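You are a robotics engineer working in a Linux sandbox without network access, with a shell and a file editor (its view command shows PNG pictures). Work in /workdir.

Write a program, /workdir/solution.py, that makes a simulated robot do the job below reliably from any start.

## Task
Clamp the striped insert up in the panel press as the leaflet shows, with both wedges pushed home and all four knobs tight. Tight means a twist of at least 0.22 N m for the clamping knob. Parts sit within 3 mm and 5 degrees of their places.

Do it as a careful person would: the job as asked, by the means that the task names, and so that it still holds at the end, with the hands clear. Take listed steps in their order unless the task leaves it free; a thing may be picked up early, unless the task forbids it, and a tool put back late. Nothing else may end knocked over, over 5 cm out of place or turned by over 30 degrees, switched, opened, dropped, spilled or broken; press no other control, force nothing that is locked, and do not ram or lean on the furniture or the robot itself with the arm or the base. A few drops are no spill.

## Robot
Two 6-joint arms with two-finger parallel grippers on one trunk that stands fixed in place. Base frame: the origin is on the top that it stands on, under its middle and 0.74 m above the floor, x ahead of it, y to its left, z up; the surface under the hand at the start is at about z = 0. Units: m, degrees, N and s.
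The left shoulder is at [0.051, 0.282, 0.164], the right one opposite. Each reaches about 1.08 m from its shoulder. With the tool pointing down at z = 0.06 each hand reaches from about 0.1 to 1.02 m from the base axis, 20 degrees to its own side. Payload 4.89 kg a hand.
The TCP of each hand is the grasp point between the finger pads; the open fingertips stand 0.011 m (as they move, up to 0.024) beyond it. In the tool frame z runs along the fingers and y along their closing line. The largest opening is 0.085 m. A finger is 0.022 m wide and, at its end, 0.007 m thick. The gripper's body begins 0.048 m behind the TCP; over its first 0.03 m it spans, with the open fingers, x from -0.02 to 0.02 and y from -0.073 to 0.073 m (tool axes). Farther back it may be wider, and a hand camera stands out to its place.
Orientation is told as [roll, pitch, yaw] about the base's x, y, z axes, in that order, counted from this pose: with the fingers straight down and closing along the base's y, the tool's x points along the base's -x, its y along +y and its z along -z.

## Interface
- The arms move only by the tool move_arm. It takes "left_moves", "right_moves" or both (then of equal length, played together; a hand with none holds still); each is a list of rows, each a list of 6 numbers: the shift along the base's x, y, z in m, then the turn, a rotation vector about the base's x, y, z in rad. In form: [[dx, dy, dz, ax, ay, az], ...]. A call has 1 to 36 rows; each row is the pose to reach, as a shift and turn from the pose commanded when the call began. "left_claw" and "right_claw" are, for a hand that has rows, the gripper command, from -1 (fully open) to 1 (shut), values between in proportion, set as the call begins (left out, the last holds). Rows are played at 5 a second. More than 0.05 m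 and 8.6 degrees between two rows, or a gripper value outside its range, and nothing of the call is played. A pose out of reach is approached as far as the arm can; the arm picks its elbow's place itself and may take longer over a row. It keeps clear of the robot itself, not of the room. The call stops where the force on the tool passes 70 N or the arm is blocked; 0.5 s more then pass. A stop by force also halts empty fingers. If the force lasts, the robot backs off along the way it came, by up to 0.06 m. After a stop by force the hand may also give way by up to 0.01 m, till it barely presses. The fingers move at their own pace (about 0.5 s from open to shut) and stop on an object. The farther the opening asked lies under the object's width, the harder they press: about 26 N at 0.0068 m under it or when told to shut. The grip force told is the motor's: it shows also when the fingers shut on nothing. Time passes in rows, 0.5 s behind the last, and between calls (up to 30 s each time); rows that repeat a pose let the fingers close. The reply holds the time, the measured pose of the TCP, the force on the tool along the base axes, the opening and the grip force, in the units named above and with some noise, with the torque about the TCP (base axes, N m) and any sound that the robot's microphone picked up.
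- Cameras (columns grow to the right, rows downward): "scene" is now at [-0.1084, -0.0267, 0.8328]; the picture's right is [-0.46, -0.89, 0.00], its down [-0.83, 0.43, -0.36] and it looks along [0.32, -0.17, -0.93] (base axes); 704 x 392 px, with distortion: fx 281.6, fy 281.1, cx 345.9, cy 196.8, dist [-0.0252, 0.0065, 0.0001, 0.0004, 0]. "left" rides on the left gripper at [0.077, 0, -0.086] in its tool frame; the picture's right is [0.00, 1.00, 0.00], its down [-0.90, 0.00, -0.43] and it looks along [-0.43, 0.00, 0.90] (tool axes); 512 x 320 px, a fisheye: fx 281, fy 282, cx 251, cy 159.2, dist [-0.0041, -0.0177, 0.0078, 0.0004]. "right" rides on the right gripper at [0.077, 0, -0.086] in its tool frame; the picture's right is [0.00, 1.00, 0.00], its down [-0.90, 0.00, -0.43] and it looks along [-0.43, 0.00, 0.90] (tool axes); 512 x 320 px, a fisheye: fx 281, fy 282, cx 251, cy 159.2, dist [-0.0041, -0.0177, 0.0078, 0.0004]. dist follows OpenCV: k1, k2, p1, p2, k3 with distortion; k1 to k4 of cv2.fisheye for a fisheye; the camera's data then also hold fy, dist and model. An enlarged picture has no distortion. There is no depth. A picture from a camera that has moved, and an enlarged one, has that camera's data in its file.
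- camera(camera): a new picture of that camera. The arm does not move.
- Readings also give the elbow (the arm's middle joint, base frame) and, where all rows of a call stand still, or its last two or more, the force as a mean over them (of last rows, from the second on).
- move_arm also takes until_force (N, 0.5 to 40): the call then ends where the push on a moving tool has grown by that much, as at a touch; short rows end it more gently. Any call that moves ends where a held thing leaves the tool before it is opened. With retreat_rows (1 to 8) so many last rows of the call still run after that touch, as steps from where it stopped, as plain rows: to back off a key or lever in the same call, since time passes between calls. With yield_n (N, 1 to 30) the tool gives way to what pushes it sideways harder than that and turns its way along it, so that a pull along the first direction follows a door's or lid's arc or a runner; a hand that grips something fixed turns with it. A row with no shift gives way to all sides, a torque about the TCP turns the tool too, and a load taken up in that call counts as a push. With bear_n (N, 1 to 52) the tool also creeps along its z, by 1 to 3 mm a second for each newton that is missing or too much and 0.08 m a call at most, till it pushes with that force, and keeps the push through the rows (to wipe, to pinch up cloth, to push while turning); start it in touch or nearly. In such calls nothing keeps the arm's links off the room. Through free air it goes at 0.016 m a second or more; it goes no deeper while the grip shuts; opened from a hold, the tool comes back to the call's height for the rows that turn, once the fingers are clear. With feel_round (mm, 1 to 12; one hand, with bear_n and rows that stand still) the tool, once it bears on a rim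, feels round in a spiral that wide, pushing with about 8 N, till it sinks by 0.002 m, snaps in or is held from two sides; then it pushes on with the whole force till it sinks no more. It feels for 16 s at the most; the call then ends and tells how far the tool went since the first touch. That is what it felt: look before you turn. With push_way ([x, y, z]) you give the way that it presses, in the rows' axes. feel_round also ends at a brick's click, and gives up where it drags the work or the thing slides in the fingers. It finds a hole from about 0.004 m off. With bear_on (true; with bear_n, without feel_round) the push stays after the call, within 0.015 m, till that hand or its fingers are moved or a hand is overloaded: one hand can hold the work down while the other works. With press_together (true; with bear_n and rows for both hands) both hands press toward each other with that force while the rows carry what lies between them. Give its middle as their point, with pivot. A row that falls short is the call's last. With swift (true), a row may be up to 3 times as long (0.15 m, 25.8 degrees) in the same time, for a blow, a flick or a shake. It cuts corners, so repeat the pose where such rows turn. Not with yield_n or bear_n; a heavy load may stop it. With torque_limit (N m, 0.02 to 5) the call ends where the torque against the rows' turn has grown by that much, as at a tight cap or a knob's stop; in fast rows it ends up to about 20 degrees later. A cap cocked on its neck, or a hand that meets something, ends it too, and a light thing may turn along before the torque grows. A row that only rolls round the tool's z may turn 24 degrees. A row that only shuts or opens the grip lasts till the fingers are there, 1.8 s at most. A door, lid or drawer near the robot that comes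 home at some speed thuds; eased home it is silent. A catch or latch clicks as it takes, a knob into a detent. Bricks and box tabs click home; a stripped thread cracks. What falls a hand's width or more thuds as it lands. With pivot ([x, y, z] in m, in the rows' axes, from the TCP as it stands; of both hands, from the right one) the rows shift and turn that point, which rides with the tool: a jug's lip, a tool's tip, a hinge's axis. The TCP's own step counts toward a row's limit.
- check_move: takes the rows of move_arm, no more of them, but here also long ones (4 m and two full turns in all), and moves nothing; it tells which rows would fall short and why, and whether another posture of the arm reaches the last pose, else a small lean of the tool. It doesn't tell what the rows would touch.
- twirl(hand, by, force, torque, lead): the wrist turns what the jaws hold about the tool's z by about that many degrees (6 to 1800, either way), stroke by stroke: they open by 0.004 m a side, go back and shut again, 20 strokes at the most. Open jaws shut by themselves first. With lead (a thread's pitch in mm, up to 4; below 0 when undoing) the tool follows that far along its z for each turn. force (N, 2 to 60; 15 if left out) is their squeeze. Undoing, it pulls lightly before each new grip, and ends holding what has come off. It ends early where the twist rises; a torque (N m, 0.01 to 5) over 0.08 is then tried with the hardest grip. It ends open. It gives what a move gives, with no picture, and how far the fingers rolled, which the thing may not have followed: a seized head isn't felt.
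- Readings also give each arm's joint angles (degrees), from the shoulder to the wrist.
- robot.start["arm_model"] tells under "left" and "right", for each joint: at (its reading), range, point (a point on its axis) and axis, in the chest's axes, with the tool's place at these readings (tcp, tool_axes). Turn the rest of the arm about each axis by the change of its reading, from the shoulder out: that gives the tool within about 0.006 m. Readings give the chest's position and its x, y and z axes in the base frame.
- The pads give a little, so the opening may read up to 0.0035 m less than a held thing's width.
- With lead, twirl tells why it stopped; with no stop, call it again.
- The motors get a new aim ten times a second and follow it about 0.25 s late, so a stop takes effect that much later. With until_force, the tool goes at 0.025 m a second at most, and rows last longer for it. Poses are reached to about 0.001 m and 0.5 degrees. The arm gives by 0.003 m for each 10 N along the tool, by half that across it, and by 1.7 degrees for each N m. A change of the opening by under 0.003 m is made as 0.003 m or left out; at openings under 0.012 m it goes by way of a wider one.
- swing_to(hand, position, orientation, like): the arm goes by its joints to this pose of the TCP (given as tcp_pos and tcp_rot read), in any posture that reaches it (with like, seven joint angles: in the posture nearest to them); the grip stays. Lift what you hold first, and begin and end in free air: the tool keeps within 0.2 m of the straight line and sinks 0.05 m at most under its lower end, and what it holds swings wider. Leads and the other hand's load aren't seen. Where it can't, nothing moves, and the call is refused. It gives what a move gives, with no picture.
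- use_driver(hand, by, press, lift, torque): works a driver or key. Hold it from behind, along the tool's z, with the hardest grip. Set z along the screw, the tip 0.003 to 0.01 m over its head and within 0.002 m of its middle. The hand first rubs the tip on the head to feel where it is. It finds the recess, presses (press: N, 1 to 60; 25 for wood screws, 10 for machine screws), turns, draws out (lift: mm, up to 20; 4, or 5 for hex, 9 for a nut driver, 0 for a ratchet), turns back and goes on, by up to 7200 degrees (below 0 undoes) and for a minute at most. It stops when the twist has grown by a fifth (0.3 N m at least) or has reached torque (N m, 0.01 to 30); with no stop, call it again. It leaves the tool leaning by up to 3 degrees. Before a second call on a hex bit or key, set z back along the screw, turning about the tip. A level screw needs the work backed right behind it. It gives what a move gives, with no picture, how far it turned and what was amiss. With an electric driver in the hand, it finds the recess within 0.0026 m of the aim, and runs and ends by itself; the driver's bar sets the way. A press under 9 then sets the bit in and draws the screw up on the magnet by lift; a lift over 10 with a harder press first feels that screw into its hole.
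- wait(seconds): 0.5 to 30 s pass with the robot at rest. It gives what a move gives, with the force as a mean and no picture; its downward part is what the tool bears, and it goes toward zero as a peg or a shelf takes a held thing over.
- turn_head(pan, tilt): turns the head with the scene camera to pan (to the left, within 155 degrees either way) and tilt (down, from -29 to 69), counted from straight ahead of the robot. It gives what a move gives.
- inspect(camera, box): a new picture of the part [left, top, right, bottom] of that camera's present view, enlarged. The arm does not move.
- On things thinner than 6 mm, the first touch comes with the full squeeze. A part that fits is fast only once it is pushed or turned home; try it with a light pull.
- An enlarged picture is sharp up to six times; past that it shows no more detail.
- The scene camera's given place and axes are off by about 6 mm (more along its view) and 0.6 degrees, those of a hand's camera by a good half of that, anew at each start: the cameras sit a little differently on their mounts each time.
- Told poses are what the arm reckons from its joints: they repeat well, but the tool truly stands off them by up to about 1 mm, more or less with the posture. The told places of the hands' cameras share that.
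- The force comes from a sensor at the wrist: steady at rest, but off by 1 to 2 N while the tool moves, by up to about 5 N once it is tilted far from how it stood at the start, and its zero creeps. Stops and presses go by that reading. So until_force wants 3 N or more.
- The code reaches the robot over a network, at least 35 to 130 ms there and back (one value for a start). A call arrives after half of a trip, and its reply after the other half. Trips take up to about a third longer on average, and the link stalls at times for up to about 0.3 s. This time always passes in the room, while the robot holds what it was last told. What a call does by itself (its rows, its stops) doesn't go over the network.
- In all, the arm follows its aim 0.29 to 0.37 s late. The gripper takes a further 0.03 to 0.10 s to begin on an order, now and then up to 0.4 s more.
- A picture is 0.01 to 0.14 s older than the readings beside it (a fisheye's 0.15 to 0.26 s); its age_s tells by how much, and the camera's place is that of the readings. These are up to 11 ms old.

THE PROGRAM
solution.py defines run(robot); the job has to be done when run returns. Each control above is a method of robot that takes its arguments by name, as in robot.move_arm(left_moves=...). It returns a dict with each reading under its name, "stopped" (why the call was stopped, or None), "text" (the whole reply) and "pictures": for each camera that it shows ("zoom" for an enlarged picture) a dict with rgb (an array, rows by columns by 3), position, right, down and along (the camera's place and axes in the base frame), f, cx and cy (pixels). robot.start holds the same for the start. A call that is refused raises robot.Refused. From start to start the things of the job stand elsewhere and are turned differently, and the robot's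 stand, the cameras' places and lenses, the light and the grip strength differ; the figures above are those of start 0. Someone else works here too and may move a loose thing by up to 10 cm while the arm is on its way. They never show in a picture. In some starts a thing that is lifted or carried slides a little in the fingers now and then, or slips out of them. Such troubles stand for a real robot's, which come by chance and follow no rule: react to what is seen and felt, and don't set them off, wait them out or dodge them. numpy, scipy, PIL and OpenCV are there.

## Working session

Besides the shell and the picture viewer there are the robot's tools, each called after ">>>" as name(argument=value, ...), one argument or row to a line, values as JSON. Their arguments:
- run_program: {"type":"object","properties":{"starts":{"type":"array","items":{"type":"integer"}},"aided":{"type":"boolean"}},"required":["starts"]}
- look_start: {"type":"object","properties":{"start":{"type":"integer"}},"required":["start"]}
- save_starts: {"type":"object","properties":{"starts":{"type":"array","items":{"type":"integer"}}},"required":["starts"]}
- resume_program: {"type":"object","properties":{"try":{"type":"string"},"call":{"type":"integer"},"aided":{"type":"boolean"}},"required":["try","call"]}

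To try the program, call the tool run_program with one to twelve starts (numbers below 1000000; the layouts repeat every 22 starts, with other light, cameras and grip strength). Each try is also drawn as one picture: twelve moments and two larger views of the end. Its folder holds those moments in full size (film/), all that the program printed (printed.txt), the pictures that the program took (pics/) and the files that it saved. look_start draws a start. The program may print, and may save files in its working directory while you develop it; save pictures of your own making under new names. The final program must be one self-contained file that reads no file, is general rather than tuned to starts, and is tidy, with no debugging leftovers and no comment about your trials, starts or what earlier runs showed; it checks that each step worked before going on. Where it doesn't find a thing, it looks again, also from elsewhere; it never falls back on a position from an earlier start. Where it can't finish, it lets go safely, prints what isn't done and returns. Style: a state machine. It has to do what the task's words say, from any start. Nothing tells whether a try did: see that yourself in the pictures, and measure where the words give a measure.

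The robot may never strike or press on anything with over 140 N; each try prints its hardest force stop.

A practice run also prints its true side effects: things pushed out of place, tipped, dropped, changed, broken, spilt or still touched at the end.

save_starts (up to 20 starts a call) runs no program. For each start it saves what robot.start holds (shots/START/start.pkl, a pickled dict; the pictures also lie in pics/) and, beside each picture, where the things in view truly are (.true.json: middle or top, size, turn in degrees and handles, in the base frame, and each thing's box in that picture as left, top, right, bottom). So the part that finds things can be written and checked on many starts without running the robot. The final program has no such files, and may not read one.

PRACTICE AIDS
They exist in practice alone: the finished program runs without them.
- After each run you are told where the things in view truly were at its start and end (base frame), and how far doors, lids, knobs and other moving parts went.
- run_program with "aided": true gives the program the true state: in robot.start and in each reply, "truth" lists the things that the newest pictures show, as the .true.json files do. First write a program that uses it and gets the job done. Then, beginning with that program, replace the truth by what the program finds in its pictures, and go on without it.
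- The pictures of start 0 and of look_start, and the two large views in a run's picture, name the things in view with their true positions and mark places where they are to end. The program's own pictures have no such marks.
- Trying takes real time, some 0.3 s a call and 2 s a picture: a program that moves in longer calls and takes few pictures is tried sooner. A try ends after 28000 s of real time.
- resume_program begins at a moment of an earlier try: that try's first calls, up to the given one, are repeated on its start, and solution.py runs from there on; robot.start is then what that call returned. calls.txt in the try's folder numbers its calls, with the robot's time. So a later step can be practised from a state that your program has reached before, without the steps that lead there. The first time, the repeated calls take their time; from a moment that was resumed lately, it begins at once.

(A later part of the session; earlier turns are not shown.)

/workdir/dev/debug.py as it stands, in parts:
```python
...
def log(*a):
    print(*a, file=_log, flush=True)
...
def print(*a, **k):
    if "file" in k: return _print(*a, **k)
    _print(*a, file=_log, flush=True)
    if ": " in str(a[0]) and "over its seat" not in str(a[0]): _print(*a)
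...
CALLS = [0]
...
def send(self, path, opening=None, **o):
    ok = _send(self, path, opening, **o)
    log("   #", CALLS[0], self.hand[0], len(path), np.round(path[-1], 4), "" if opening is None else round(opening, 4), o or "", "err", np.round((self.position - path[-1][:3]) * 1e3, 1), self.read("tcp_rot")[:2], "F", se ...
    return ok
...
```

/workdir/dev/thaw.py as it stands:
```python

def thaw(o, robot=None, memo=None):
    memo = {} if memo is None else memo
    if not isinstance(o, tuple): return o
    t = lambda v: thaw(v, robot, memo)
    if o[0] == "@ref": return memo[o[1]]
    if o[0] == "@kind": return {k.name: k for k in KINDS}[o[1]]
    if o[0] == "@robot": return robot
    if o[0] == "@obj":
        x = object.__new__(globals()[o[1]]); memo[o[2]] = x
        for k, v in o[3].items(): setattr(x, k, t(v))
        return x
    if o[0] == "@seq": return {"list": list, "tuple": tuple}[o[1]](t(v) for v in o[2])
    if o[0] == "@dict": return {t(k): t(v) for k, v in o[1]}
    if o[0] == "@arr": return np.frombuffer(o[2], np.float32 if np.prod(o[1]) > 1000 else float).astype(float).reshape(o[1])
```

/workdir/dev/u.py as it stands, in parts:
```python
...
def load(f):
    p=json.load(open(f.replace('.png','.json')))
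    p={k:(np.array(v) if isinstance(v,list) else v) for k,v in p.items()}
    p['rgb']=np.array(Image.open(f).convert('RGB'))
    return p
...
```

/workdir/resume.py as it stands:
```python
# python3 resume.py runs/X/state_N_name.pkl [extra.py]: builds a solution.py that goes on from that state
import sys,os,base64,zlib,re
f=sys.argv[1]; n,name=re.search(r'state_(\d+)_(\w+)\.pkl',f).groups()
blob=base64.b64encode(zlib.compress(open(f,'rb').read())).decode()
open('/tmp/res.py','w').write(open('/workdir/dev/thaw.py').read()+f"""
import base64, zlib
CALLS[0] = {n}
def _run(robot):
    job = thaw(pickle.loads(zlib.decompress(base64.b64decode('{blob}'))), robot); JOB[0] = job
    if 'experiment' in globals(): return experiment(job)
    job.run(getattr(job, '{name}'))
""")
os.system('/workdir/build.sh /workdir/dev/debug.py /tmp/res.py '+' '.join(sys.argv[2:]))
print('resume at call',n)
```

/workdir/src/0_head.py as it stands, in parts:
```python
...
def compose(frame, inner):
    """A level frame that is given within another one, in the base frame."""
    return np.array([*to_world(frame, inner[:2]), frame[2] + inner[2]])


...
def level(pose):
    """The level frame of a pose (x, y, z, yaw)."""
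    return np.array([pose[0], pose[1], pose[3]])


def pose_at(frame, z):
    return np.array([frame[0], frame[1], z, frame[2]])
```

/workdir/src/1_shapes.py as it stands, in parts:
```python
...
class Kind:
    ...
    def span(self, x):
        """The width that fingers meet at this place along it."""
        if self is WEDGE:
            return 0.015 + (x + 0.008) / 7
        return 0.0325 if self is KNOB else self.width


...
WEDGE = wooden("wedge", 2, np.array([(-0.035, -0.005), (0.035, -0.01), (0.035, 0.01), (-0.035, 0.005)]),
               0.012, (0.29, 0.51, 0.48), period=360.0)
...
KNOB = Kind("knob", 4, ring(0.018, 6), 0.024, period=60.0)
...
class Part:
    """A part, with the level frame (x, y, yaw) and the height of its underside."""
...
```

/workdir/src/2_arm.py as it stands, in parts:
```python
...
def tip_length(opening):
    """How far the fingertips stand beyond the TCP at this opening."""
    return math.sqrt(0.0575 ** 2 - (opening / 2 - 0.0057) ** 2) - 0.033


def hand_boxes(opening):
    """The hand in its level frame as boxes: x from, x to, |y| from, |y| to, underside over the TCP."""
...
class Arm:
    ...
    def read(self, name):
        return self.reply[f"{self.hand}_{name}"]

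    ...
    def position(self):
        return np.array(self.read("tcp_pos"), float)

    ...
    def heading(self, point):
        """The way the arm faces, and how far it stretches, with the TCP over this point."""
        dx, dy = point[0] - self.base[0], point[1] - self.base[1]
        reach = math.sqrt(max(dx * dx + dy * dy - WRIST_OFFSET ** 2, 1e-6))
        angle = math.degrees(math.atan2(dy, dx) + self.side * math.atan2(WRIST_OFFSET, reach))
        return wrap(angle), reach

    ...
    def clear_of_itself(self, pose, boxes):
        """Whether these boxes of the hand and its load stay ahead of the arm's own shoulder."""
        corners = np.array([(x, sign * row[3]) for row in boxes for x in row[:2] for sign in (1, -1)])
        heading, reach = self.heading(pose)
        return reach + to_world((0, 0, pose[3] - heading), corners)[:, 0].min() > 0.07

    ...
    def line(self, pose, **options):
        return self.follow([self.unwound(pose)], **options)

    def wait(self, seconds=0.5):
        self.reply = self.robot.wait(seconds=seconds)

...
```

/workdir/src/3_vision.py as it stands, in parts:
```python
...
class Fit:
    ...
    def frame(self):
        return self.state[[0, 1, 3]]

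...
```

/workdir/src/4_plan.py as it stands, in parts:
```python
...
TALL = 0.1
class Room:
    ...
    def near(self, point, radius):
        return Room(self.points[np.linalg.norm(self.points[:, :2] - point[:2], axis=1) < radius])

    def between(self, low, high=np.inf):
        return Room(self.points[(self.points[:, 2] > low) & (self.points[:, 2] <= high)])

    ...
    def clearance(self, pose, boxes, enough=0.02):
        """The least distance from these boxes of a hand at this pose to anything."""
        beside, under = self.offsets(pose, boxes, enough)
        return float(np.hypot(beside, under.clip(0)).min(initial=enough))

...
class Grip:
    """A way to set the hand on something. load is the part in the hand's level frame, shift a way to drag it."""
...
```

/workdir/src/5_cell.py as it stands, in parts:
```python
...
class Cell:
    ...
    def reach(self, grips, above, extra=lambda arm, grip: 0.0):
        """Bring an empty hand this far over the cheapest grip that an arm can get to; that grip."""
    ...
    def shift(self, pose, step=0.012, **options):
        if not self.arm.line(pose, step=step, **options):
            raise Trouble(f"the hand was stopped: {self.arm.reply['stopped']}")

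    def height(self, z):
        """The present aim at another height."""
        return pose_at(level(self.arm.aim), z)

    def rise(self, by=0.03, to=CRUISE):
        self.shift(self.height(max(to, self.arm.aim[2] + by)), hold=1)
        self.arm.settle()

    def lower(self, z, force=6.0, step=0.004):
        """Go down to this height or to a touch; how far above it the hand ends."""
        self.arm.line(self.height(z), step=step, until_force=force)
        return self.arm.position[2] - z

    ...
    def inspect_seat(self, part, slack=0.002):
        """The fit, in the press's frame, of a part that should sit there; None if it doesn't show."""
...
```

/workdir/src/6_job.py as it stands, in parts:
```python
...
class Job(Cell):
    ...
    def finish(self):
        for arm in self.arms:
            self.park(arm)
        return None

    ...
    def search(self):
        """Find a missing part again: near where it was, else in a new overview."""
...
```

View /workdir/start0/pics/000_scene.png

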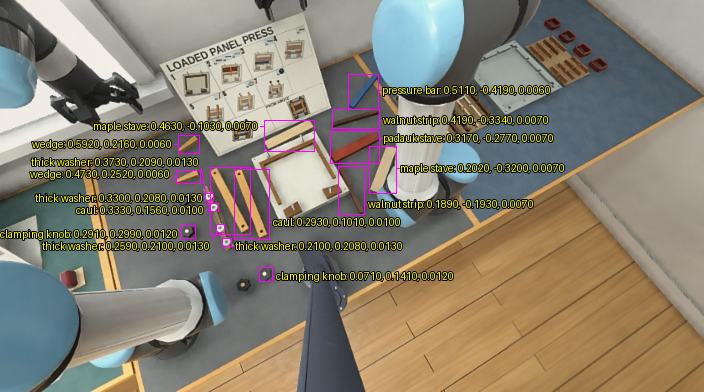

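```bash
cd /workdir && python3 - <<'E'
import re
for s in (0,2,4):
    print('start',s)
    for l in open(f'runs/015_start{s}/log.txt'):
        m=re.search(r'F \[(.*?)\]',l)
        if m:
            F=[float(x) for x in m.group(1).split()]
            if max(map(abs,F))>12 or 'stopped' in l and 'until_force' not in l: print(l[:270].rstrip())
E
sed -n 305,335p runs/015_start2/log.txt | cut -c1-220; sed -n 385,402p runs/015_start2/log.txt | cut -c1-220
```

```text
start 0
   # 484 l 3 [  0.2003  -0.0129   0.108  -75.3767]   err [0.  0.2 5. ] [0.0, 0.1] F [-1.4  3.6 12.7] w 0.0359
   # 486 l 3 [  0.1999  -0.0128   0.106  -75.3767]   err [0.5 0.1 6.8] [-0.1, 0.0] F [-2.3  3.3 16.2] w 0.0359
   # 532 r 3 [ 0.201  -0.1288  0.106  46.    ]   err [0.1 0.2 4.5] [0.1, 0.0] F [-2.5 -2.5 13.6] w 0.0359
start 2
   # 308 l 8 [  0.3625   0.0363   0.115  -87.9   ]   err [ -0.9   2.2 -59.3] [-0.2, 0.0] F [ 0.3 -0.3 -0.3] w 0.0794 stopped in row 3 (left hand): the held thing left the tool; the commanded pose is now the measured one
start 4
   # 493 r 3 [  0.0987  -0.0099   0.1078 178.2424]   err [0.3 0.2 5.4] [-0.1, -0.2] F [-0.5 -2.5 12.3] w 0.0361
   # 495 r 3 [  0.0984  -0.01     0.1054 178.2424]   err [1.3 0.5 6.7] [0.0, 0.1] F [ 2.6 -4.1 16.7] w 0.0361
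   # 241 r 7 [ 0.2224 -0.0029  0.115  89.9357]   err [-0.  -0.  -0.1] [-0.1, 0.0] F [-0.3 -0.4 -0.2] w 0.0 
== check wedge call 241 t 415 cpu 35
   # 242 inspect {'camera': 'right', 'box': [198, 0, 298, 163]}
   fit press_in d [-0.36 -0.11  0.    0.01  0.    0.  ] sup 0.89 103
   fit inspect_seat d [ 0.01 -0.01 -0.25 -0.06  0.35  0.  ] sup 1.0 58
== approach wedge call 242 t 415 cpu 35
   # 243 r 33 [  0.324   -0.7653   0.38   -70.4947]   err [ 0.2  0.5 -0.2] [0.0, 0.1] F [-0.1  0.   0. ] w 0.0 
   # 244 r 19 [  -0.3171   -0.6999    0.38   -160.    ]   err [ 0.8 -0.3 -0.2] [0.2, 0.0] F [-0.3 -0.6 -0.2] w 0.0 
   # 245 l 34 [ 0.4311  0.2554  0.38   -4.6844]   err [-0.5 -0.7 -0.4] [0.6, -0.3] F [ 0.8 -0.1  0.1] w 0.0 
   # 246 l 2 [  0.3923   0.1921   0.38   -15.    ]   err [-0.3 -0.3 -0.5] [0.7, -0.2] F [0.5 0.  0.3] w 0.0 
   # 248 l 16 [ 0.5605  0.2083  0.1215 14.5554] 0.012  err [ 0.4 -0.3 -0.1] [0.1, -0.3] F [ 0.4 -0.3  0.2] w 0.0122 
   # 249 inspect {'camera': 'left', 'box': [161, 46, 339, 210]}
== pick wedge call 249 t 441 cpu 36
== draw_clear wedge call 249 t 441 cpu 36
   # 251 l 8 [ 0.5598  0.2101  0.0615 13.9837] 0.012  err [ 0.2 -0.1 -0.2] [0.1, -0.3] F [0.4 0.1 0.1] w 0.0122 
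   # 252 l 9 [ 0.5598  0.2101  0.0345 13.9837]  {'until_force': 6.0} err [ 0.  -0.2  1.8] [0.1, -0.2] F [ 0.5 -0.1  0.9] w 0.0122 stopped in row 9 (left hand): the force on the tool changed by as much as was asked; the c
   # 253 l 4 [ 0.552   0.208   0.0363 14.    ]  {'bear_n': 8.0} err [2.5 0.  0. ] [0.1, -0.2] F [2.6 1.  6.4] w 0.0122 
   # 254 l 8 [ 0.5545  0.208   0.115  14.    ]   err [-2.8  0.1 -3.7] [0.2, 0.1] F [ 0.5 -0.3 -0.1] w 0.0122 
== approach wedge call 254 t 451 cpu 36
   # 256 l 16 [  0.5576   0.1859   0.1124 -76.0163] 0.0334  err [1.1 0.1 0.3] [-0.2, 0.2] F [ 0.4 -0.4  0.2] w 0.0338 
   # 257 inspect {'camera': 'left', 'box': [153, 14, 345, 195]}
== pick wedge call 257 t 455 cpu 36
   # 259 l 7 [  0.5587   0.1856   0.0624 -76.0306] 0.0334  err [-0.3  0.2 -0.4] [0.2, -0.4] F [ 0.5 -0.4  0.2] w 0.0338 
   # 260 l 9 [  0.5587   0.1856   0.0274 -76.0306]  {'until_force': 6.0} err [-0.4  0.2 -0.1] [0.1, -0.4] F [ 0.3 -0.3  0.1] w 0.0338 
   # 261 l 3 [  0.5587   0.1856   0.0274 -76.0306] 0.0  err [-0.4  0.2  0. ] [0.2, -0.4] F [ 0.5 -0.2  0.5] w 0.0198 
   # 262 l 4 [  0.5587   0.1856   0.0474 -76.0306]   err [-0.6 -0.1 -0.4] [0.1, -0.4] F [ 0.3 -0.3 -0.2] w 0.0198 
   # 263 inspect {'camera': 'left', 'box': [157, 14, 342, 246]}
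   fit fit_held d [-0.12  0.2   0.12  0.17  0.42  0.  ] sup 0.96 74
== carry wedge call 263 t 463 cpu 37
   # 265 l 36 [  0.3137  -0.1227   0.0793 -84.1834]   err [-1.1 -0.4 -0.2] [0.1, 0.0] F [ 1.  -0.5  0.3] w 0.0198 
   # 266 l 19 [  0.2207  -0.2398   0.0773 -94.1587]   err [-0.4 -0.1 -0.4] [0.1, -0.2] F [ 0.3 -0.1  0.2] w 0.0198 
== check caul call 299 t 523 cpu 38
   # 300 inspect {'camera': 'left', 'box': [186, 0, 314, 320]}
   fit press_in d [-0.08 -0.09  0.   -0.    0.    0.  ] sup 0.96 157
   fit inspect_seat d [-0.15 -0.19  0.06  0.06  0.02  0.  ] sup 0.99 146
== approach caul call 300 t 523 cpu 39
   # 302 l 17 [  0.3624   0.0177   0.1184 -87.7065] 0.0792  err [ 0.2 -0.3  0.2] [-0.2, 0.1] F [ 0.2 -0.5  0.1] w 0.0794 
   # 303 inspect {'camera': 'left', 'box': [72, 0, 426, 281]}
== pick caul call 303 t 528 cpu 40
== draw_clear caul call 303 t 528 cpu 40
   # 305 l 7 [  0.362    0.0184   0.0584 -87.6183] 0.0792  err [ 0.9 -0.1 -0. ] [-0.2, 0.1] F [ 0.7 -0.1 -0.2] w 0.0794 
   # 306 l 9 [  0.362    0.0184   0.0314 -87.6183]  {'until_force': 6.0} err [ 1.3 -0.3  1.3] [-0.1, 0.0] F [0.  0.3 3.6] w 0.0802 
   # 307 l 10 [  0.3612   0.0383   0.0314 -87.6183]  {'bear_n': 8.0} err [ 1.3 -2.   0.9] [-0.1, -0.2] F [-0.2 -4.4  7.3] w 0.0813 
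   # 308 l 8 [  0.3625   0.0363   0.115  -87.9   ]   err [ -0.9   2.2 -59.3] [-0.2, 0.0] F [ 0.3 -0.3 -0.3] w 0.0794 stopped in row 3 (left hand): the held thing left the tool; the commanded pose is now the measured one
draw_clear: the hand was stopped: stopped in row 3 (left hand): the held thing left the tool; the commanded pose is now the measured one
== recover caul call 308 t 537 cpu 40
   # 310 l 3 [  0.3616   0.0385   0.0557 -87.9   ] 0.0834  err [-0.1 -0.1 -0.1] [-0.2, 0.1] F [ 0.5 -0.3 -0.2] w 0.0836 
   # 311 l 6 [  0.3616   0.0385   0.115  -87.9   ]   err [-0.4 -0.1  0.2] [-0.2, 0.1] F [ 0.2 -0.6 -0.4] w 0.0836 
== search caul call 311 t 541 cpu 40
```

```bash
cd /workdir && grep -n "" runs/015_start2/calls.txt | sed -n '250,256p;303,312p' | cut -c1-260; ls runs/015_start2 | grep -v "look_\|state_"; cat runs/015_start2/printed.txt | cut -c1-700 | head -20
```

```text
250:250 441.6 s check_move
251:251 443.9 s move_arm
252:252 446.9 s move_arm
253:253 448.4 s move_arm
254:254 450.7 s move_arm
255:255 450.8 s check_move
256:256 454.7 s move_arm
303:303 528.0 s inspect
304:304 529.0 s check_move
305:305 531.1 s move_arm
306:306 533.5 s move_arm
307:307 536.2 s move_arm
308:308 537.2 s move_arm
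309:309 538.3 s wait
310:310 539.5 s move_arm
311:311 541.4 s move_arm
312:312 541.5 s check_move
calls.txt
film
film.png
log.txt
pics
printed.txt
solution.py
draw_clear: the hand was stopped: stopped in row 3 (left hand): the held thing left the tool; the commanded pose is now the measured one
check: the knob doesn't show
check: the knob doesn't show
```

```bash
cd /workdir && grep -c "stops so far" runs/015_start{0,2,4}/log.txt; sed -n '/== approach washer/,$p' runs/015_start4/log.txt | cut -c1-230 | head -120
```

```text
runs/015_start0/log.txt:0
runs/015_start2/log.txt:12
runs/015_start4/log.txt:0
== approach washer call 335 t 592 cpu 42
   # 337 r 16 [0.2905 0.2079 0.1172 0.    ] 0.038  err [-0.3  0.  -0.4] [-0.1, 0.0] F [ 0.3 -0.1 -0.2] w 0.0385 
   # 338 inspect {'camera': 'right', 'box': [185, 80, 316, 203]}
== pick washer call 338 t 596 cpu 42
   # 340 r 9 [ 0.2909  0.208   0.0672 30.    ] 0.038  err [-0.3  0.1 -0.3] [0.0, 0.0] F [0.1 0.5 0.2] w 0.0385 
   # 341 r 9 [ 0.2909  0.208   0.0322 30.    ]  {'until_force': 6.0} err [-0.4 -0.7 -0.5] [0.0, 0.0] F [0.4 0.3 0. ] w 0.0385 
   # 342 r 3 [ 0.2909  0.208   0.0322 30.    ] 0.0  err [-0.2 -0.4 -0.3] [0.0, 0.0] F [ 0.   0.3 -0.2] w 0.0235 
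   # 343 r 4 [ 0.2909  0.208   0.0522 30.    ]   err [-0.3 -0.5 -0.2] [0.0, 0.0] F [ 0.4  0.4 -0.3] w 0.0235 
   # 344 inspect {'camera': 'right', 'box': [163, 132, 337, 244]}
   fit fit_held d [-0.82 -0.    1.23  0.    0.    0.  ] sup 0.98 52
== carry washer call 344 t 605 cpu 42
   # 346 r 19 [ 0.3092 -0.0099  0.1002 29.9681]   err [-0.8 -0.  -0.1] [-0.1, 0.0] F [ 0.2  0.6 -0.5] w 0.0235 
== seat washer call 346 t 610 cpu 42
   # 347 inspect {'camera': 'right', 'box': [168, 135, 333, 246]}
   fit fit_held d [ 0.31 -0.01 -0.4   0.    0.    0.  ] sup 0.98 52
   fit press_in d [ 0.15  0.23  0.   -0.    0.    0.  ] sup 0.82 33
   # 348 r 3 [ 0.3091 -0.0098  0.0946 29.9681]   err [-0.9 -0.2  0.1] [0.0, 0.0] F [0.  0.6 0.5] w 0.0235 
   # 349 inspect {'camera': 'right', 'box': [180, 146, 321, 246]}
   fit fit_held d [ 0.03 -0.02 -0.02  0.    0.    0.  ] sup 0.94 52
   fit press_in d [-0.07 -0.06  0.   -0.01  0.    0.  ] sup 0.71 21
   # 350 r 3 [ 0.3088 -0.0101  0.0926 29.9681]   err [-0.2  0.2  0. ] [0.0, 0.0] F [0.  0.3 0.3] w 0.0235 
   # 351 r 6 [ 0.309  -0.0103  0.0761 29.9681]  {'until_force': 6.0} err [-0.1 -0.   6.1] [0.0, 0.0] F [0.7 0.4 1.4] w 0.0235 stopped in row 6 (right hand): the force on the tool changed by as much as was asked; the commanded pose
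washer: 4.1 mm over its seat
   # 352 r 3 [ 0.3089 -0.0103  0.0822 29.9   ] 0.029  err [0. 0. 0.] [0.0, 0.0] F [0.5 0.4 0.3] w 0.0284 
   # 353 r 4 [ 0.3089 -0.0103  0.115  29.9   ]   err [-0.3 -0.4 -0.3] [0.0, 0.0] F [ 0.3  0.2 -0.6] w 0.0284 
== check washer call 353 t 617 cpu 43
   # 354 inspect {'camera': 'right', 'box': [198, 127, 301, 217]}
   fit press_in d [-0.01  0.2   0.    0.    0.    0.  ] sup 0.96 24
   fit inspect_seat d [ 0.04 -0.82  0.7   0.    0.    0.  ] sup 0.98 42
== approach washer call 354 t 617 cpu 43
   # 356 r 11 [ 0.2363  0.2067  0.1172 30.    ] 0.038  err [-0.3 -0.1 -0.3] [0.0, 0.0] F [-0.1 -0.1 -0.1] w 0.0385 
   # 357 inspect {'camera': 'right', 'box': [184, 80, 316, 203]}
== pick washer call 357 t 620 cpu 43
   # 359 r 5 [ 0.2361  0.2065  0.0672 30.    ] 0.038  err [-0.3 -0.2  0.1] [0.0, 0.0] F [0.1 0.4 0.3] w 0.0385 
   # 360 r 9 [ 0.2361  0.2065  0.0322 30.    ]  {'until_force': 6.0} err [ 0.2  0.3 -0.2] [0.0, 0.0] F [0.2 0.3 0.4] w 0.0385 
   # 361 r 3 [ 0.2361  0.2065  0.0322 30.    ] 0.0  err [-0.3  1.   0.1] [0.2, -0.1] F [0.1 4.2 0.4] w 0.0235 
   # 362 r 4 [ 0.2361  0.2065  0.0522 30.    ]   err [-0.3 -0.4  0.1] [0.0, 0.0] F [ 0.2  0.7 -0.5] w 0.0235 
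   # 363 inspect {'camera': 'right', 'box': [164, 131, 337, 244]}
   fit fit_held d [-0.85 -0.01  1.58  0.    0.    0.  ] sup 1.0 52
== carry washer call 363 t 628 cpu 43
   # 365 r 29 [ 0.3091 -0.1298  0.1002 29.9681]   err [-0.5  0.4 -0.2] [0.0, 0.0] F [-0.1  0.7 -0.3] w 0.0235 
== seat washer call 365 t 635 cpu 43
   # 366 inspect {'camera': 'right', 'box': [167, 135, 333, 246]}
   fit fit_held d [ 0.39  0.03 -0.43  0.    0.    0.  ] sup 0.96 52
   fit press_in d [ 0.03  0.19  0.   -0.02  0.    0.  ] sup 0.96 26
   # 367 r 3 [ 0.3088 -0.1299  0.0946 29.9681]   err [-0.3 -0.4  0.1] [0.0, 0.0] F [-0.1  0.3  0.3] w 0.0235 
   # 368 inspect {'camera': 'right', 'box': [180, 146, 321, 246]}
   fit fit_held d [ 0.01 -0.03 -0.06  0.    0.    0.  ] sup 0.88 52
   fit press_in d [ 0.18 -0.    0.   -0.01  0.    0.  ] sup 0.88 16
   # 369 r 3 [ 0.309  -0.13    0.0927 29.9681]   err [-0.5 -0.4 -0. ] [0.0, 0.0] F [-0.1  0.7  0.3] w 0.0235 
   # 370 r 6 [ 0.3094 -0.1297  0.0762 29.9681]  {'until_force': 6.0} err [-0.1 -0.3  5.9] [0.0, 0.0] F [0.4 0.3 1.2] w 0.0235 stopped in row 6 (right hand): the force on the tool changed by as much as was asked; the commanded pose
washer: 3.9 mm over its seat
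   # 371 r 3 [ 0.3093 -0.13    0.0821 29.9   ] 0.029  err [ 0.   0.  -0.1] [0.0, 0.0] F [0.2 0.4 0.3] w 0.0288 
   # 372 r 4 [ 0.3093 -0.13    0.115  29.9   ]   err [-0.3 -0.1  0.1] [0.0, 0.0] F [-0.3  0.8 -0.5] w 0.0288 
== check washer call 372 t 642 cpu 44
   # 373 inspect {'camera': 'right', 'box': [198, 126, 300, 216]}
   fit press_in d [0.06 0.24 0.   0.01 0.   0.  ] sup 0.76 25
   fit inspect_seat d [ 0.4  -0.35  0.42  0.    0.    0.  ] sup 1.0 40
== approach washer call 373 t 642 cpu 44
   # 375 r 18 [ 0.1703  0.2079  0.1172 30.    ] 0.038  err [-0.4  0.5  0.1] [0.0, 0.0] F [-0.1  0.   0.1] w 0.0376 
   # 376 inspect {'camera': 'right', 'box': [184, 80, 315, 202]}
== pick washer call 376 t 647 cpu 44
   # 378 r 5 [ 0.1708  0.2081  0.0672 30.    ] 0.038  err [-0.5  0.5 -0.2] [0.0, 0.0] F [-0.2  0.1  0.3] w 0.0376 
   # 379 r 9 [ 0.1708  0.2081  0.0322 30.    ]  {'until_force': 6.0} err [-0.5 -0.1 -0.4] [0.0, 0.0] F [0.1 0.6 0. ] w 0.0376 
   # 380 r 3 [ 0.1708  0.2081  0.0322 30.    ] 0.0  err [-0.5 -0.1  0. ] [0.0, 0.0] F [0.  0.8 0.2] w 0.0235 
   # 381 r 4 [ 0.1708  0.2081  0.0522 30.    ]   err [-0.3 -0.1 -0.1] [0.0, 0.0] F [-0.1  0.3 -0.5] w 0.0235 
   # 382 inspect {'camera': 'right', 'box': [163, 131, 337, 244]}
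   fit fit_held d [-0.42  0.    1.54  0.    0.    0.  ] sup 1.0 52
== carry washer call 382 t 654 cpu 44
   # 384 r 33 [ 0.1007 -0.1299  0.1002 44.9681]   err [-0.3  0.5 -0.3] [-0.3, -0.1] F [-0.1  0.4  0.2] w 0.0235 
== seat washer call 384 t 662 cpu 44
   # 385 inspect {'camera': 'right', 'box': [168, 136, 333, 246]}
   fit fit_held d [ 0.09 -0.09 -0.08  0.    0.    0.  ] sup 1.0 53
   fit press_in d [-0.05  0.39  0.   -0.01  0.    0.  ] sup 1.0 64
   # 386 r 3 [ 0.1005 -0.1294  0.0942 44.9681]   err [-0.9 -0.1  0.4] [-0.3, -0.1] F [-0.1  0.8  0.1] w 0.0235 
   # 387 inspect {'camera': 'right', 'box': [180, 147, 321, 246]}
   fit fit_held d [ 0.07  0.01 -0.11  0.    0.    0.  ] sup 1.0 53
   fit press_in d [ 0.09  0.27  0.   -0.    0.    0.  ] sup 0.98 50
   # 388 r 3 [ 0.1006 -0.1296  0.0923 44.9681]   err [-1.   0.2 -0. ] [-0.3, -0.1] F [-0.3  0.8  0.5] w 0.0235 
   # 389 r 6 [ 0.1012 -0.1299  0.0758 44.9681]  {'until_force': 6.0} err [-0.7  0.6  5.5] [-0.3, -0.1] F [-0.7  0.   2.2] w 0.0235 stopped in row 6 (right hand): the force on the tool changed by as much as was asked; the commanded
washer: 3.5 mm over its seat
   # 390 r 3 [ 0.1005 -0.1293  0.0813 44.8   ] 0.029  err [ 0.2 -0.1  0.4] [0.3, -0.1] F [0.  0.2 1.2] w 0.0288 
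   # 391 r 4 [ 0.1005 -0.1293  0.115  44.8   ]   err [-0.1 -0.6  0. ] [0.4, -0.1] F [-0.3  0.5 -0.6] w 0.0284 
== check washer call 391 t 670 cpu 44
   # 392 inspect {'camera': 'right', 'box': [201, 132, 297, 212]}
   fit press_in d [ 0.    0.28  0.   -0.01  0.    0.  ] sup 1.0 40
   fit inspect_seat d [-0.04  0.32  0.72  0.    0.    0.  ] sup 1.0 40
== approach washer call 392 t 670 cpu 45
   # 394 r 20 [ 0.1103  0.2079  0.1172 30.    ] 0.038  err [ 0.  -0.2 -0.3] [0.4, -0.2] F [-0.1  0.1 -0.1] w 0.0385 
   # 395 inspect {'camera': 'right', 'box': [184, 80, 315, 202]}
== pick washer call 395 t 675 cpu 45
   # 397 r 5 [ 0.1107  0.2081  0.0672 30.    ] 0.038  err [-0.3 -0.4 -0.9] [0.3, -0.1] F [-0.1  0.5  0.6] w 0.0385 
   # 398 r 9 [ 0.1107  0.2081  0.0322 30.    ]  {'until_force': 6.0} err [-0.3 -0.2 -0.6] [0.3, -0.1] F [-0.4  0.5  0.4] w 0.0385 
   # 399 r 3 [ 0.1107  0.2081  0.0322 30.    ] 0.0  err [-0.3 -0.1 -0.5] [0.3, -0.1] F [-0.4  0.6  0.5] w 0.0235 
   # 400 r 4 [ 0.1107  0.2081  0.0522 30.    ]   err [-0.1 -0.1  0.1] [0.3, -0.1] F [-0.1  0.8 -0.6] w 0.0235 
   # 401 inspect {'camera': 'right', 'box': [163, 132, 337, 244]}
   fit fit_held d [-0.43  0.11  1.23  0.    0.    0.  ] sup 1.0 53
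== carry washer call 401 t 682 cpu 45
   # 403 r 36 [  0.1     -0.01     0.1    179.9681]   err [-0.3 -0.6 -0.6] [0.4, 0.0] F [-0.1  0.9  0.2] w 0.0235 
   # 404 r 1 [  0.1     -0.01     0.1    179.9681]   err [-0.3 -0.5 -0.6] [0.4, 0.0] F [0.1 0.9 0.2] w 0.0235 
== seat washer call 404 t 692 cpu 45
   # 405 inspect {'camera': 'right', 'box': [167, 136, 332, 246]}
   fit fit_held d [ 0.55  0.12 -0.67  0.    0.    0.  ] sup 0.85 53
   fit press_in d [-0.15  0.02  0.   -0.01  0.    0.  ] sup 0.64 36
   # 406 r 3 [  0.1005  -0.0099   0.0946 179.9681]   err [ 0.3 -0.6 -0.2] [0.4, 0.0] F [-0.1  0.8  0.2] w 0.0235 
   # 407 inspect {'camera': 'right', 'box': [179, 147, 320, 246]}
   fit fit_held d [ 0.06 -0.03 -0.11  0.    0.    0.  ] sup 0.85 53
   fit press_in d [-0.12  0.03  0.   -0.01  0.    0.  ] sup 0.62 26
   # 408 r 3 [  0.1005  -0.0099   0.0927 179.9681]   err [ 0.2 -0.6 -0.5] [0.4, 0.0] F [-0.2  0.7  0.4] w 0.0235 
   # 409 r 6 [  0.1004  -0.0093   0.0762 179.9681]  {'until_force': 6.0} err [ 0.3 -0.7  3.4] [0.4, 0.0] F [0.3 0.5 1.3] w 0.0235 stopped in row 6 (right hand): the force on the tool changed by as much as was asked; the commanded 
washer: 1.4 mm over its seat
   # 410 r 3 [  0.1007  -0.01     0.0796 180.3   ] 0.029  err [ 0.  -0.1  0. ] [-0.1, 0.0] F [0.1 0.7 0.2] w 0.0284 
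   # 411 r 4 [  0.1007  -0.01     0.115  180.3   ]   err [ 0.3 -0.3  0.4] [-0.1, 0.0] F [-0.2  0.7 -0.6] w 0.0288 
== check washer call 411 t 699 cpu 45
   # 412 inspect {'camera': 'right', 'box': [195, 123, 306, 221]}
   fit press_in d [-0.27 -0.06  0.    0.    0.    0.  ] sup 0.73 45
   fit inspect_seat d [0.49 0.09 0.72 0.   0.   0.  ] sup 1.0 40
== approach knob call 412 t 699 cpu 45
   # 414 r 17 [  0.0272   0.1658   0.1205 139.7095] 0.0465  err [-0.1  0.1  0.1] [-0.2, 0.0] F [0.4 0.3 0. ] w 0.0469 
   # 415 inspect {'camera': 'right', 'box': [184, 69, 320, 197]}
```

```bash
cd /workdir && sed -n '/== approach knob/,$p' runs/015_start4/log.txt | cut -c1-250 | grep -v "^$" | head -110
```

```text
== approach knob call 412 t 699 cpu 45
   # 414 r 17 [  0.0272   0.1658   0.1205 139.7095] 0.0465  err [-0.1  0.1  0.1] [-0.2, 0.0] F [0.4 0.3 0. ] w 0.0469 
   # 415 inspect {'camera': 'right', 'box': [184, 69, 320, 197]}
== pick knob call 415 t 704 cpu 46
   # 417 r 6 [  0.027    0.166    0.0705 139.4928] 0.0465  err [ 0.3 -0.2 -0. ] [-0.2, 0.0] F [-0.3  0.8  0.5] w 0.0469 
   # 418 r 9 [  0.027    0.166    0.0355 139.4928]  {'until_force': 6.0} err [ 0.1 -0.   0.3] [-0.2, 0.0] F [-0.1  0.4  0. ] w 0.0464 
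   # 419 r 3 [  0.027    0.166    0.0355 139.4928] 0.0  err [ 0.1 -0.1  0.3] [-0.2, 0.0] F [0.  0.4 0.3] w 0.0361 
   # 420 r 4 [  0.027    0.166    0.0555 139.4928]   err [ 0.3 -0.2  0.3] [-0.2, 0.0] F [ 0.   0.3 -0.4] w 0.0361 
   # 421 inspect {'camera': 'right', 'box': [148, 122, 352, 252]}
   fit fit_held d [-1.15 -0.02  2.4   0.82  0.    0.  ] sup 0.74 96
== carry knob call 421 t 711 cpu 46
   # 423 r 36 [  0.0998  -0.1292   0.1139 119.1464]   err [ 0.1  0.2 -0.2] [-0.1, 0.0] F [ 0.4  0.5 -0.4] w 0.0361 
== seat knob call 423 t 720 cpu 46
   # 424 inspect {'camera': 'right', 'box': [151, 127, 349, 256]}
   fit fit_held d [ 0.47  0.   -0.48 -0.53  0.    0.  ] sup 0.85 96
   fit press_in d [-0.16  0.58  0.   -0.04  0.    0.  ] sup 0.94 36
   # 425 r 3 [  0.0999  -0.1289   0.1084 119.1464]   err [-0.1 -0.2 -0.2] [-0.1, 0.0] F [0.  0.6 0.2] w 0.0361 
   # 426 inspect {'camera': 'right', 'box': [165, 138, 336, 256]}
   fit fit_held d [ 0.02  0.01 -0.05  0.15  0.    0.  ] sup 0.81 96
   fit press_in d [-0.28  0.42  0.   -0.04  0.    0.  ] sup 1.0 33
   # 427 r 3 [  0.0998  -0.1291   0.1064 119.1464]   err [ 0.   0.3 -0.4] [-0.1, 0.0] F [0.  0.7 0.1] w 0.0361 
   # 428 r 5 [  0.0997  -0.1294   0.0929 119.1464]  {'until_force': 6.0} err [ 0.5 -0.5  9.9] [-0.1, 0.0] F [0.  0.6 1. ] w 0.0361 stopped in row 3 (right hand): the force on the tool changed by as much as was asked; the commanded pose now lies on th
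knob: 7.9 mm over its seat
== thread knob call 428 t 724 cpu 46
   # 429 twirl {'hand': 'right', 'by': 1800, 'force': 15, 'torque': 0.3, 'lead': 1.25} {'stopped': None, 't': 788.5, 'fingers rolled': 1120.0, 'strokes': 7}
twirl [0.1004, -0.1301, 0.0995] [-0.4, -0.8, -101.0] t: 788.5
left_tcp_pos: [-0.316, 0.7, 0.3802]
left_tcp_rot: [-0.2, 0.0, 159.8]
left_wrist_force: [0.4, 0.0, 0.3]
left_mean force: [0.12, -0.14, 0.18]
left_wrist_torque: [0.02, 0.09, 0.01]
left_width: 0.0
left_grasp_force: 22.8
left_joint angles: [-160.1, -5.6, 0.0, 90.4, 84.9, 89.8, -0.2]
left_elbow: [0.1011, 0.412, 0.5868]
right_tcp_pos: [0.1004, -0.1301, 0.0995]
right_tcp_rot: [-0.4, -0.8, -101.0
   # 430 twirl {'hand': 'right', 'by': 1800, 'force': 15, 'torque': 0.3, 'lead': 1.25} {'stopped': None, 't': 851.0, 'fingers rolled': 900.0, 'strokes': 6}
twirl [0.1004, -0.1299, 0.096] [0.3, -0.3, -100.7] t: 851.0
left_tcp_pos: [-0.316, 0.7, 0.3802]
left_tcp_rot: [-0.2, 0.0, 159.8]
left_wrist_force: [0.1, 0.0, 0.5]
left_mean force: [0.11, -0.03, 0.48]
left_wrist_torque: [0.03, 0.04, 0.0]
left_width: 0.0
left_grasp_force: 23.9
left_joint angles: [-160.1, -5.6, 0.0, 90.4, 84.9, 89.8, -0.2]
left_elbow: [0.1011, 0.412, 0.5868]
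right_tcp_pos: [0.1004, -0.1299, 0.096]
right_tcp_rot: [0.3, -0.3, -100.7]
r
   # 431 twirl {'hand': 'right', 'by': 1800, 'force': 15, 'torque': 0.3, 'lead': 1.25} {'stopped': 'the twist at the wrist rose to the torque asked for', 't': 886.0, 'fingers rolled': 255.0, 'strokes': 4}
twirl [0.1005, -0.1296, 0.0951] [0.3, 0.4, 56.4] t: 886.0
left_tcp_pos: [-0.316, 0.7, 0.3802]
left_tcp_rot: [-0.2, 0.0, 159.8]
left_wrist_force: [0.2, -0.3, 0.9]
left_mean force: [0.09, -0.07, 0.58]
left_wrist_torque: [0.08, 0.06, 0.02]
left_width: 0.0
left_grasp_force: 23.6
left_joint angles: [-160.1, -5.6, 0.0, 90.4, 84.9, 89.8, -0.2]
left_elbow: [0.1011, 0.412, 0.5868]
right_tcp_pos: [0.1005, -0.1296, 0.0951]
right_tcp_rot: [0.3, 0.4, 56.4]
r
   # 432 r 4 [ 0.1005 -0.1296  0.1251 56.4   ]   err [-0.2 -0.3  0.2] [-0.1, 0.2] F [ 0.2  0.7 -0.7] w 0.0537 
== check knob call 432 t 887 cpu 46
   # 433 inspect {'camera': 'right', 'box': [189, 126, 314, 238]}
   fit press_in d [-0.22 -0.25  0.   -0.02  0.    0.  ] sup 0.97 32
   fit inspect_seat d [-0.58 -0.18  0.29 -3.16  0.    0.  ] sup 0.81 96
== approach knob call 433 t 887 cpu 47
   # 435 r 27 [ 0.1322  0.2747  0.1205 83.3089] 0.0465  err [-0.5 -0.5 -0. ] [-0.1, -0.2] F [ 0.6 -0.1 -0.7] w 0.0469 
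   # 436 inspect {'camera': 'right', 'box': [182, 69, 320, 198]}
== pick knob call 436 t 894 cpu 47
   # 438 r 7 [ 0.1324  0.2762  0.0705 84.8163] 0.0465  err [ 0.3 -0.3 -0.3] [-0.1, -0.2] F [ 0.1  0.2 -0.3] w 0.0464 
   # 439 r 9 [ 0.1324  0.2762  0.0355 84.8163]  {'until_force': 6.0} err [ 0.2 -0.2 -0.1] [-0.1, -0.2] F [ 0.1  0.4 -0.7] w 0.0464 
   # 440 r 3 [ 0.1324  0.2762  0.0355 84.8163] 0.0  err [ 0.2 -0.2  0.1] [-0.1, -0.2] F [ 0.3  0.6 -0.3] w 0.0361 
   # 441 r 4 [ 0.1324  0.2762  0.0555 84.8163]   err [ 0.  -0.5 -0. ] [-0.1, -0.2] F [ 0.6  0.3 -1.4] w 0.0361 
   # 442 inspect {'camera': 'right', 'box': [148, 123, 352, 252]}
   fit fit_held d [-1.33  0.    2.45 -0.74  0.    0.  ] sup 0.78 96
== carry knob call 442 t 902 cpu 47
   # 444 r 28 [ 0.3088 -0.009   0.1136 75.7091]   err [ 0.2 -0.5  0.1] [0.1, 0.0] F [ 0.3  0.6 -0.8] w 0.0361 
== seat knob call 444 t 908 cpu 47
   # 445 inspect {'camera': 'right', 'box': [151, 127, 349, 256]}
   fit fit_held d [ 0.07  0.04 -0.09 -1.13  0.    0.  ] sup 0.8 96
   fit press_in d [-0.14  0.65  0.    0.02  0.    0.  ] sup 1.0 29
   # 446 r 3 [ 0.3087 -0.0084  0.1077 75.7091]   err [-0.8  0.1 -0.4] [0.1, 0.0] F [ 0.1  0.3 -0.6] w 0.0361 
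   # 447 inspect {'camera': 'right', 'box': [164, 138, 336, 256]}
   fit fit_held d [ 0.07  0.01 -0.04  0.37  0.    0.  ] sup 0.78 96
   fit press_in d [-0.44  0.03  0.    0.01  0.    0.  ] sup 0.81 16
   # 448 r 3 [ 0.3084 -0.0091  0.1058 75.7091]   err [-0.3 -0.4  0.6] [0.1, 0.0] F [-0.1  0.3 -0.8] w 0.0361 
   # 449 r 5 [ 0.3086 -0.0087  0.0923 75.7091]  {'until_force': 6.0} err [-0.1 -1.3 10.9] [0.1, 0.0] F [ 0.3  0.4 -0.2] w 0.0361 stopped in row 3 (right hand): the force on the tool changed by as much as was asked; the commanded pose now lies on the 
knob: 8.9 mm over its seat
== thread knob call 449 t 912 cpu 47
   # 450 twirl {'hand': 'right', 'by': 1800, 'force': 15, 'torque': 0.3, 'lead': 1.25} {'stopped': None, 't': 978.7, 'fingers rolled': 1080.0, 'strokes': 7}
twirl [0.3082, -0.0101, 0.0988] [0.2, 0.0, -103.6] t: 978.7
left_tcp_pos: [-0.316, 0.7, 0.3802]
left_tcp_rot: [-0.2, 0.0, 159.8]
left_wrist_force: [-0.6, -0.1, 0.6]
left_mean force: [-0.33, 0.1, 0.53]
left_wrist_torque: [0.05, -0.05, 0.01]
left_width: 0.0
left_grasp_force: 23.1
left_joint angles: [-160.1, -5.6, 0.0, 90.4, 84.9, 89.8, -0.2]
left_elbow: [0.101, 0.4121, 0.587]
right_tcp_pos: [0.3082, -0.0101, 0.0988]
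right_tcp_rot: [0.2, 0.0, -103.6]
   # 451 twirl {'hand': 'right', 'by': 1800, 'force': 15, 'torque': 0.3, 'lead': 1.25} {'stopped': None, 't': 1041.8, 'fingers rolled': 900.0, 'strokes': 6}
twirl [0.3082, -0.0104, 0.0956] [0.0, 0.0, -103.3] t: 1041.8
left_tcp_pos: [-0.316, 0.7, 0.3802]
```

View /workdir/runs/015_start4/film.png

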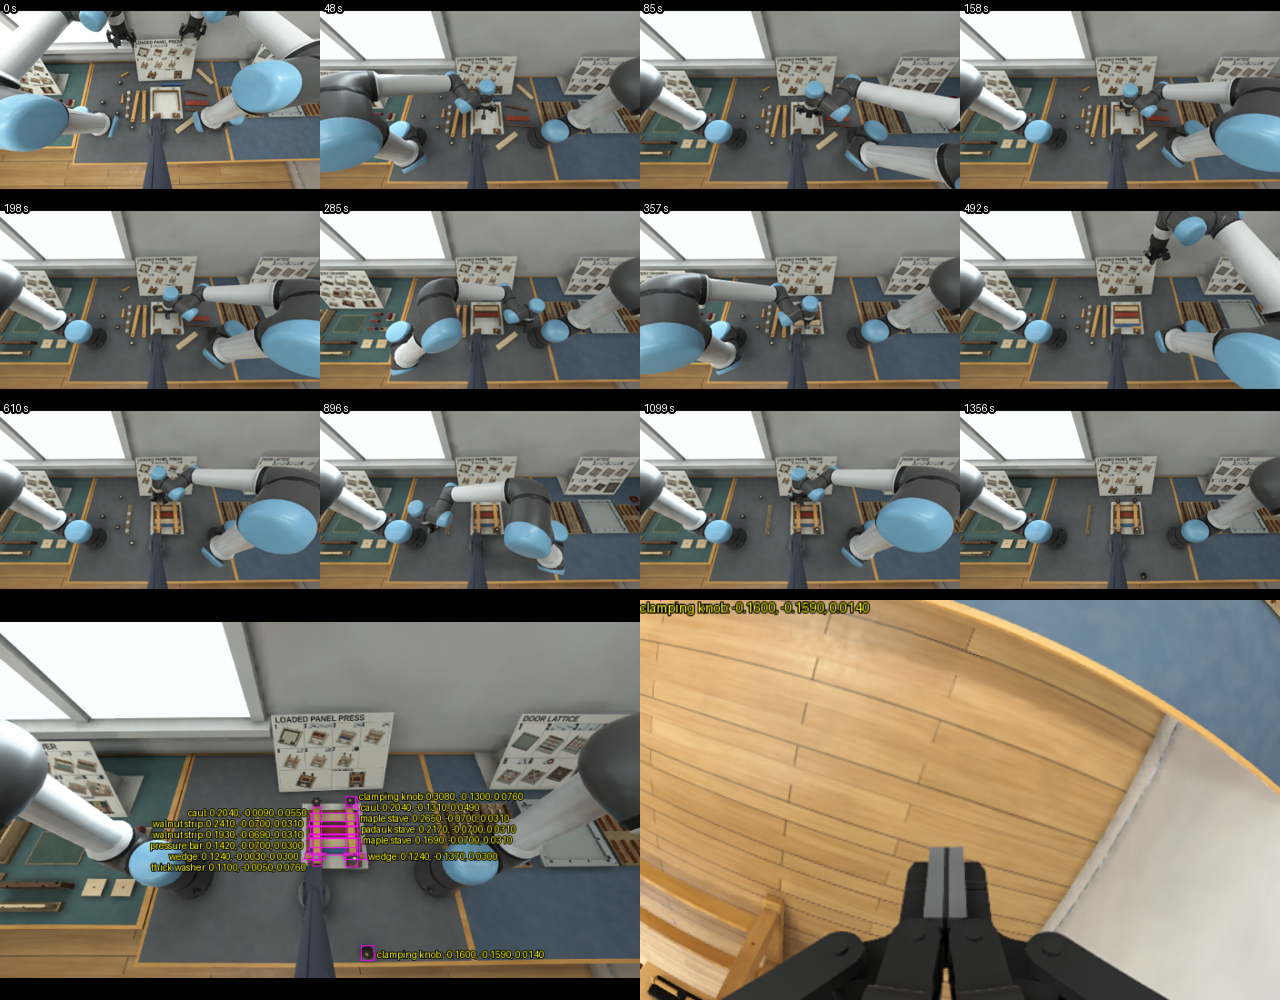

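```bash
cd /workdir && python3 - <<'E'
import re
p='src/1_shapes.py'; s=open(p).read()
s=s.replace('''        if self is WEDGE:
            return 0.015 + (x + 0.008) / 7
        return 0.0325 if self is KNOB else self.width
''','''        return 0.015 + (x + 0.008) / 7 if self is WEDGE else self.width
''')
open(p,'w').write(s)
E
cat > dev/exp6.py <<'E'
def sweep(job, arm, pose):
    room, boxes = job.room().between(TALL).near(pose, 0.2), hand_boxes(KNOB.width + 0.008)
    poses = [pose_at((*pose[:2], arm.heading(pose)[0] + roll), pose[2]) for roll in np.arange(160, -161, -2.5)]
    runs = [list(run) for free, run in itertools.groupby(poses, lambda p: room.clearance(p, boxes) > 0.002 and arm.clear_of_itself(p, boxes)) if free]
    run = max(runs, key=len, default=[])
    return run[0][3], run[-1][3]
def rep(arm, what):
    log("   >>", what, "z", round(arm.position[2]*1e3,1), "yaw", arm.read("tcp_rot"), "F", arm.force, "T", arm.read("wrist_torque"), "w", arm.width, "t", arm.reply["t"])
def roll(job, angle, rate, lead, **o):
    arm = job.arm
    n = max(1, math.ceil(abs(angle) / rate))
    path = [arm.aim + np.array([0, 0, lead * angle / 360, angle]) * k / n for k in range(1, n + 1)]
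    try:
        ok = arm.send(path, **o)
    except job.robot.Refused as e:
        log("refused", e)
        path = [arm.aim + np.array([0, 0, 0, angle]) * k / n for k in range(1, n + 1)]
        ok = arm.send(path, **o)
    rep(arm, f"roll {angle:.0f}")
    return ok
def pull(job):
    arm = job.arm; a = arm.aim.copy(); z = arm.position[2]
    arm.send([pose_at(level(a), z + 0.0018)] * 3); rep(arm, "pull")
    caught = arm.position[2] - z < 0.0009
    arm.send([a] * 2); rep(arm, "back")
    return caught
def touch_top(job):
    arm = job.arm
    arm.send([arm.aim], 0.044)
    job.shift(job.height(0.125))
    arm.send([arm.aim], 0.0)
    arm.line(job.height(0.1), step=0.002, until_force=4.0); rep(arm, "TOP %.1f" % (1e3 * (arm.position[2] - tip_length(0) - 0.024)))
    job.shift(job.height(0.135))
    seen = job.inspect_seat(job.seated[-1])
    log("   >> seen", None if seen is None else seen.state)
def experiment(job):
    knobs = {(np.sign(s.home.frame[0]), np.sign(s.home.frame[1])): s for s in job.steps}
    where = {}
    for key in [(-1, -1), (1, -1), (-1, 1), (1, 1)]:
        step = knobs[key]
        job.steps = [step]
        def landings(step, load, press, job=job):
            pose = pose_at(compose(press, step.landing), step.home.z - load.z)
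            hi, lo = sweep(job, job.arm, pose)
            return [pose_at(compose((*pose[:2], hi), (*-load.frame[:2], 0)), pose[2])]
        job.landings = landings
        job.placing_effort = lambda arm, grip: 0.0 if arm.hand == "right" else 9.0
        state = job.approach
        while state.__name__ != "thread": state = state()
        arm = job.arm
        hi, lo = sweep(job, arm, job.height(0.096)); log("sweep", hi, lo, arm.aim)
        rep(arm, "touch")
        arm.send([arm.aim - [0, 0, 0.001, 0]] * 2); rep(arm, "press")
        total = 0
        for k in range(10):
            if arm.aim[3] - 20 < lo - 1: break
            roll(job, -20, 8, 0.00125); total += 20
            if pull(job): break
        log("   >> caught after", total)
        while total < 1500:
            a = min(arm.aim[3] - lo, 1500 - total)
            if a > 1:
                ok = roll(job, -a, 23, 0.00125, torque_limit=0.15); total += a
                if not ok: break
            if total < 1500:
                arm.send([arm.aim], 0.044)
                roll(job, hi - arm.aim[3], 23, 0.0)
                arm.send([arm.aim], 0.0); rep(arm, "shut")
        z = arm.aim[2]; where[key] = (arm.aim.copy(), hi, lo)
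        job.load = None
        job.seated.append(Part(KNOB, step.landing.copy(), step.home.z))
        touch_top(job)
    def visit(key, limit, fine):
        pose, hi, lo = where[key]; pose = pose_at((*pose[:2], hi), pose[2])
        log("== visit", key, "call", CALLS[0])
        job.reach([Grip(pose, 0.046)], 0.03)
        job.lower(pose[2]); arm.send([arm.aim], 0.0); rep(arm, "shut")
        total = 0
        for k in range(60):
            if arm.aim[3] - lo < 15:
                arm.send([arm.aim], 0.044); roll(job, hi - arm.aim[3], 23, 0.0); arm.send([arm.aim], 0.0); rep(arm, "shut")
            y = arm.pose[3]
            roll(job, -min(fine, arm.aim[3] - lo), 4, 0.00125, torque_limit=limit); total += y - arm.pose[3]
            if abs(arm.read("wrist_torque")[2]) > limit - 0.03 or arm.reply["stopped"]: break
        log("   >> turned", total)
        arm.wait(); rep(arm, "wait")
        where[key] = (arm.aim.copy(), hi, lo)
        arm.send([arm.aim], 0.046); job.rise()
    for key in [(1, -1), (-1, -1), (1, 1), (-1, 1)]: visit(key, 0.3, 30)
    for key in [(1, -1), (-1, -1), (1, 1), (-1, 1)]: visit(key, 0.3, 100)
    job.finish()
E
python3 resume.py runs/015_start4/state_412_approach.pkl dev/exp6.py
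```

```text
resume at call 412
```

>>> resume_program(
  try="015_start4",
  call=412,
)

```text
start 4: the program ran to its end; ended at 1739 s after 706 calls; force stops 0; side effects: none; picture: runs/016_start4/film.png
truly, at the start (base frame, m): maple stave middle [0.042, -0.202, 0.007], turned -56.0 degrees; walnut strip middle [0.142, -0.298, 0.007], turned -93.0 degrees; padauk stave middle [0.197, -0.298, 0.007], turned -92.0 degrees; walnut strip middle [0.281, -0.303, 0.007], turned -103.0 degrees; maple stave middle [0.428, -0.393, 0.007], turned 37.0 degrees; pressure bar middle [0.359, -0.127, 0.006], turned -89.0 degrees; wedge middle [0.243, 0.253, 0.006], turned -179.0 degrees; caul middle [0.182, 0.09, 0.01], turned -89.0 degrees; wedge middle [0.458, 0.252, 0.006], turned 126.0 degrees; caul middle [0.184, 0.152, 0.01], turned -98.0 degrees; thick washer middle [0.11, 0.208, 0.013], turned -90.0 degrees; thick washer middle [0.17, 0.208, 0.013], turned -90.0 degrees; thick washer middle [0.235, 0.207, 0.013], turned -91.0 degrees; thick washer middle [0.29, 0.208, 0.013], turned -90.0 degrees; clamping knob middle [0.376, 0.283, 0.012], turned 12.0 degrees; clamping knob middle [0.214, 0.395, 0.012], turned 30.0 degrees
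truly, at the end (base frame, m): maple stave middle [0.169, -0.07, 0.031], turned -90.0 degrees; walnut strip middle [0.193, -0.069, 0.031], turned -90.0 degrees; padauk stave middle [0.217, -0.07, 0.031], turned -90.0 degrees; walnut strip middle [0.241, -0.07, 0.031], turned -90.0 degrees; maple stave middle [0.265, -0.07, 0.031], turned 90.0 degrees; pressure bar middle [0.142, -0.07, 0.03], turned -90.0 degrees; wedge middle [0.124, -0.004, 0.03], turned 94.0 degrees; caul middle [0.204, -0.01, 0.048], turned -90.0 degrees; wedge middle [0.124, -0.137, 0.03], turned -94.0 degrees; caul middle [0.205, -0.13, 0.048], turned -90.0 degrees; thick washer middle [0.1, -0.009, 0.059], turned 61.0 degrees; thick washer middle [0.1, -0.129, 0.059], turned -75.0 degrees; thick washer middle [0.308, -0.13, 0.059], turned -91.0 degrees; thick washer middle [0.308, -0.01, 0.059], turned -90.0 degrees; clamping knob middle [0.1, -0.01, 0.073], turned 127.0 degrees; clamping knob middle [0.308, -0.01, 0.073], turned -137.0 degrees
```

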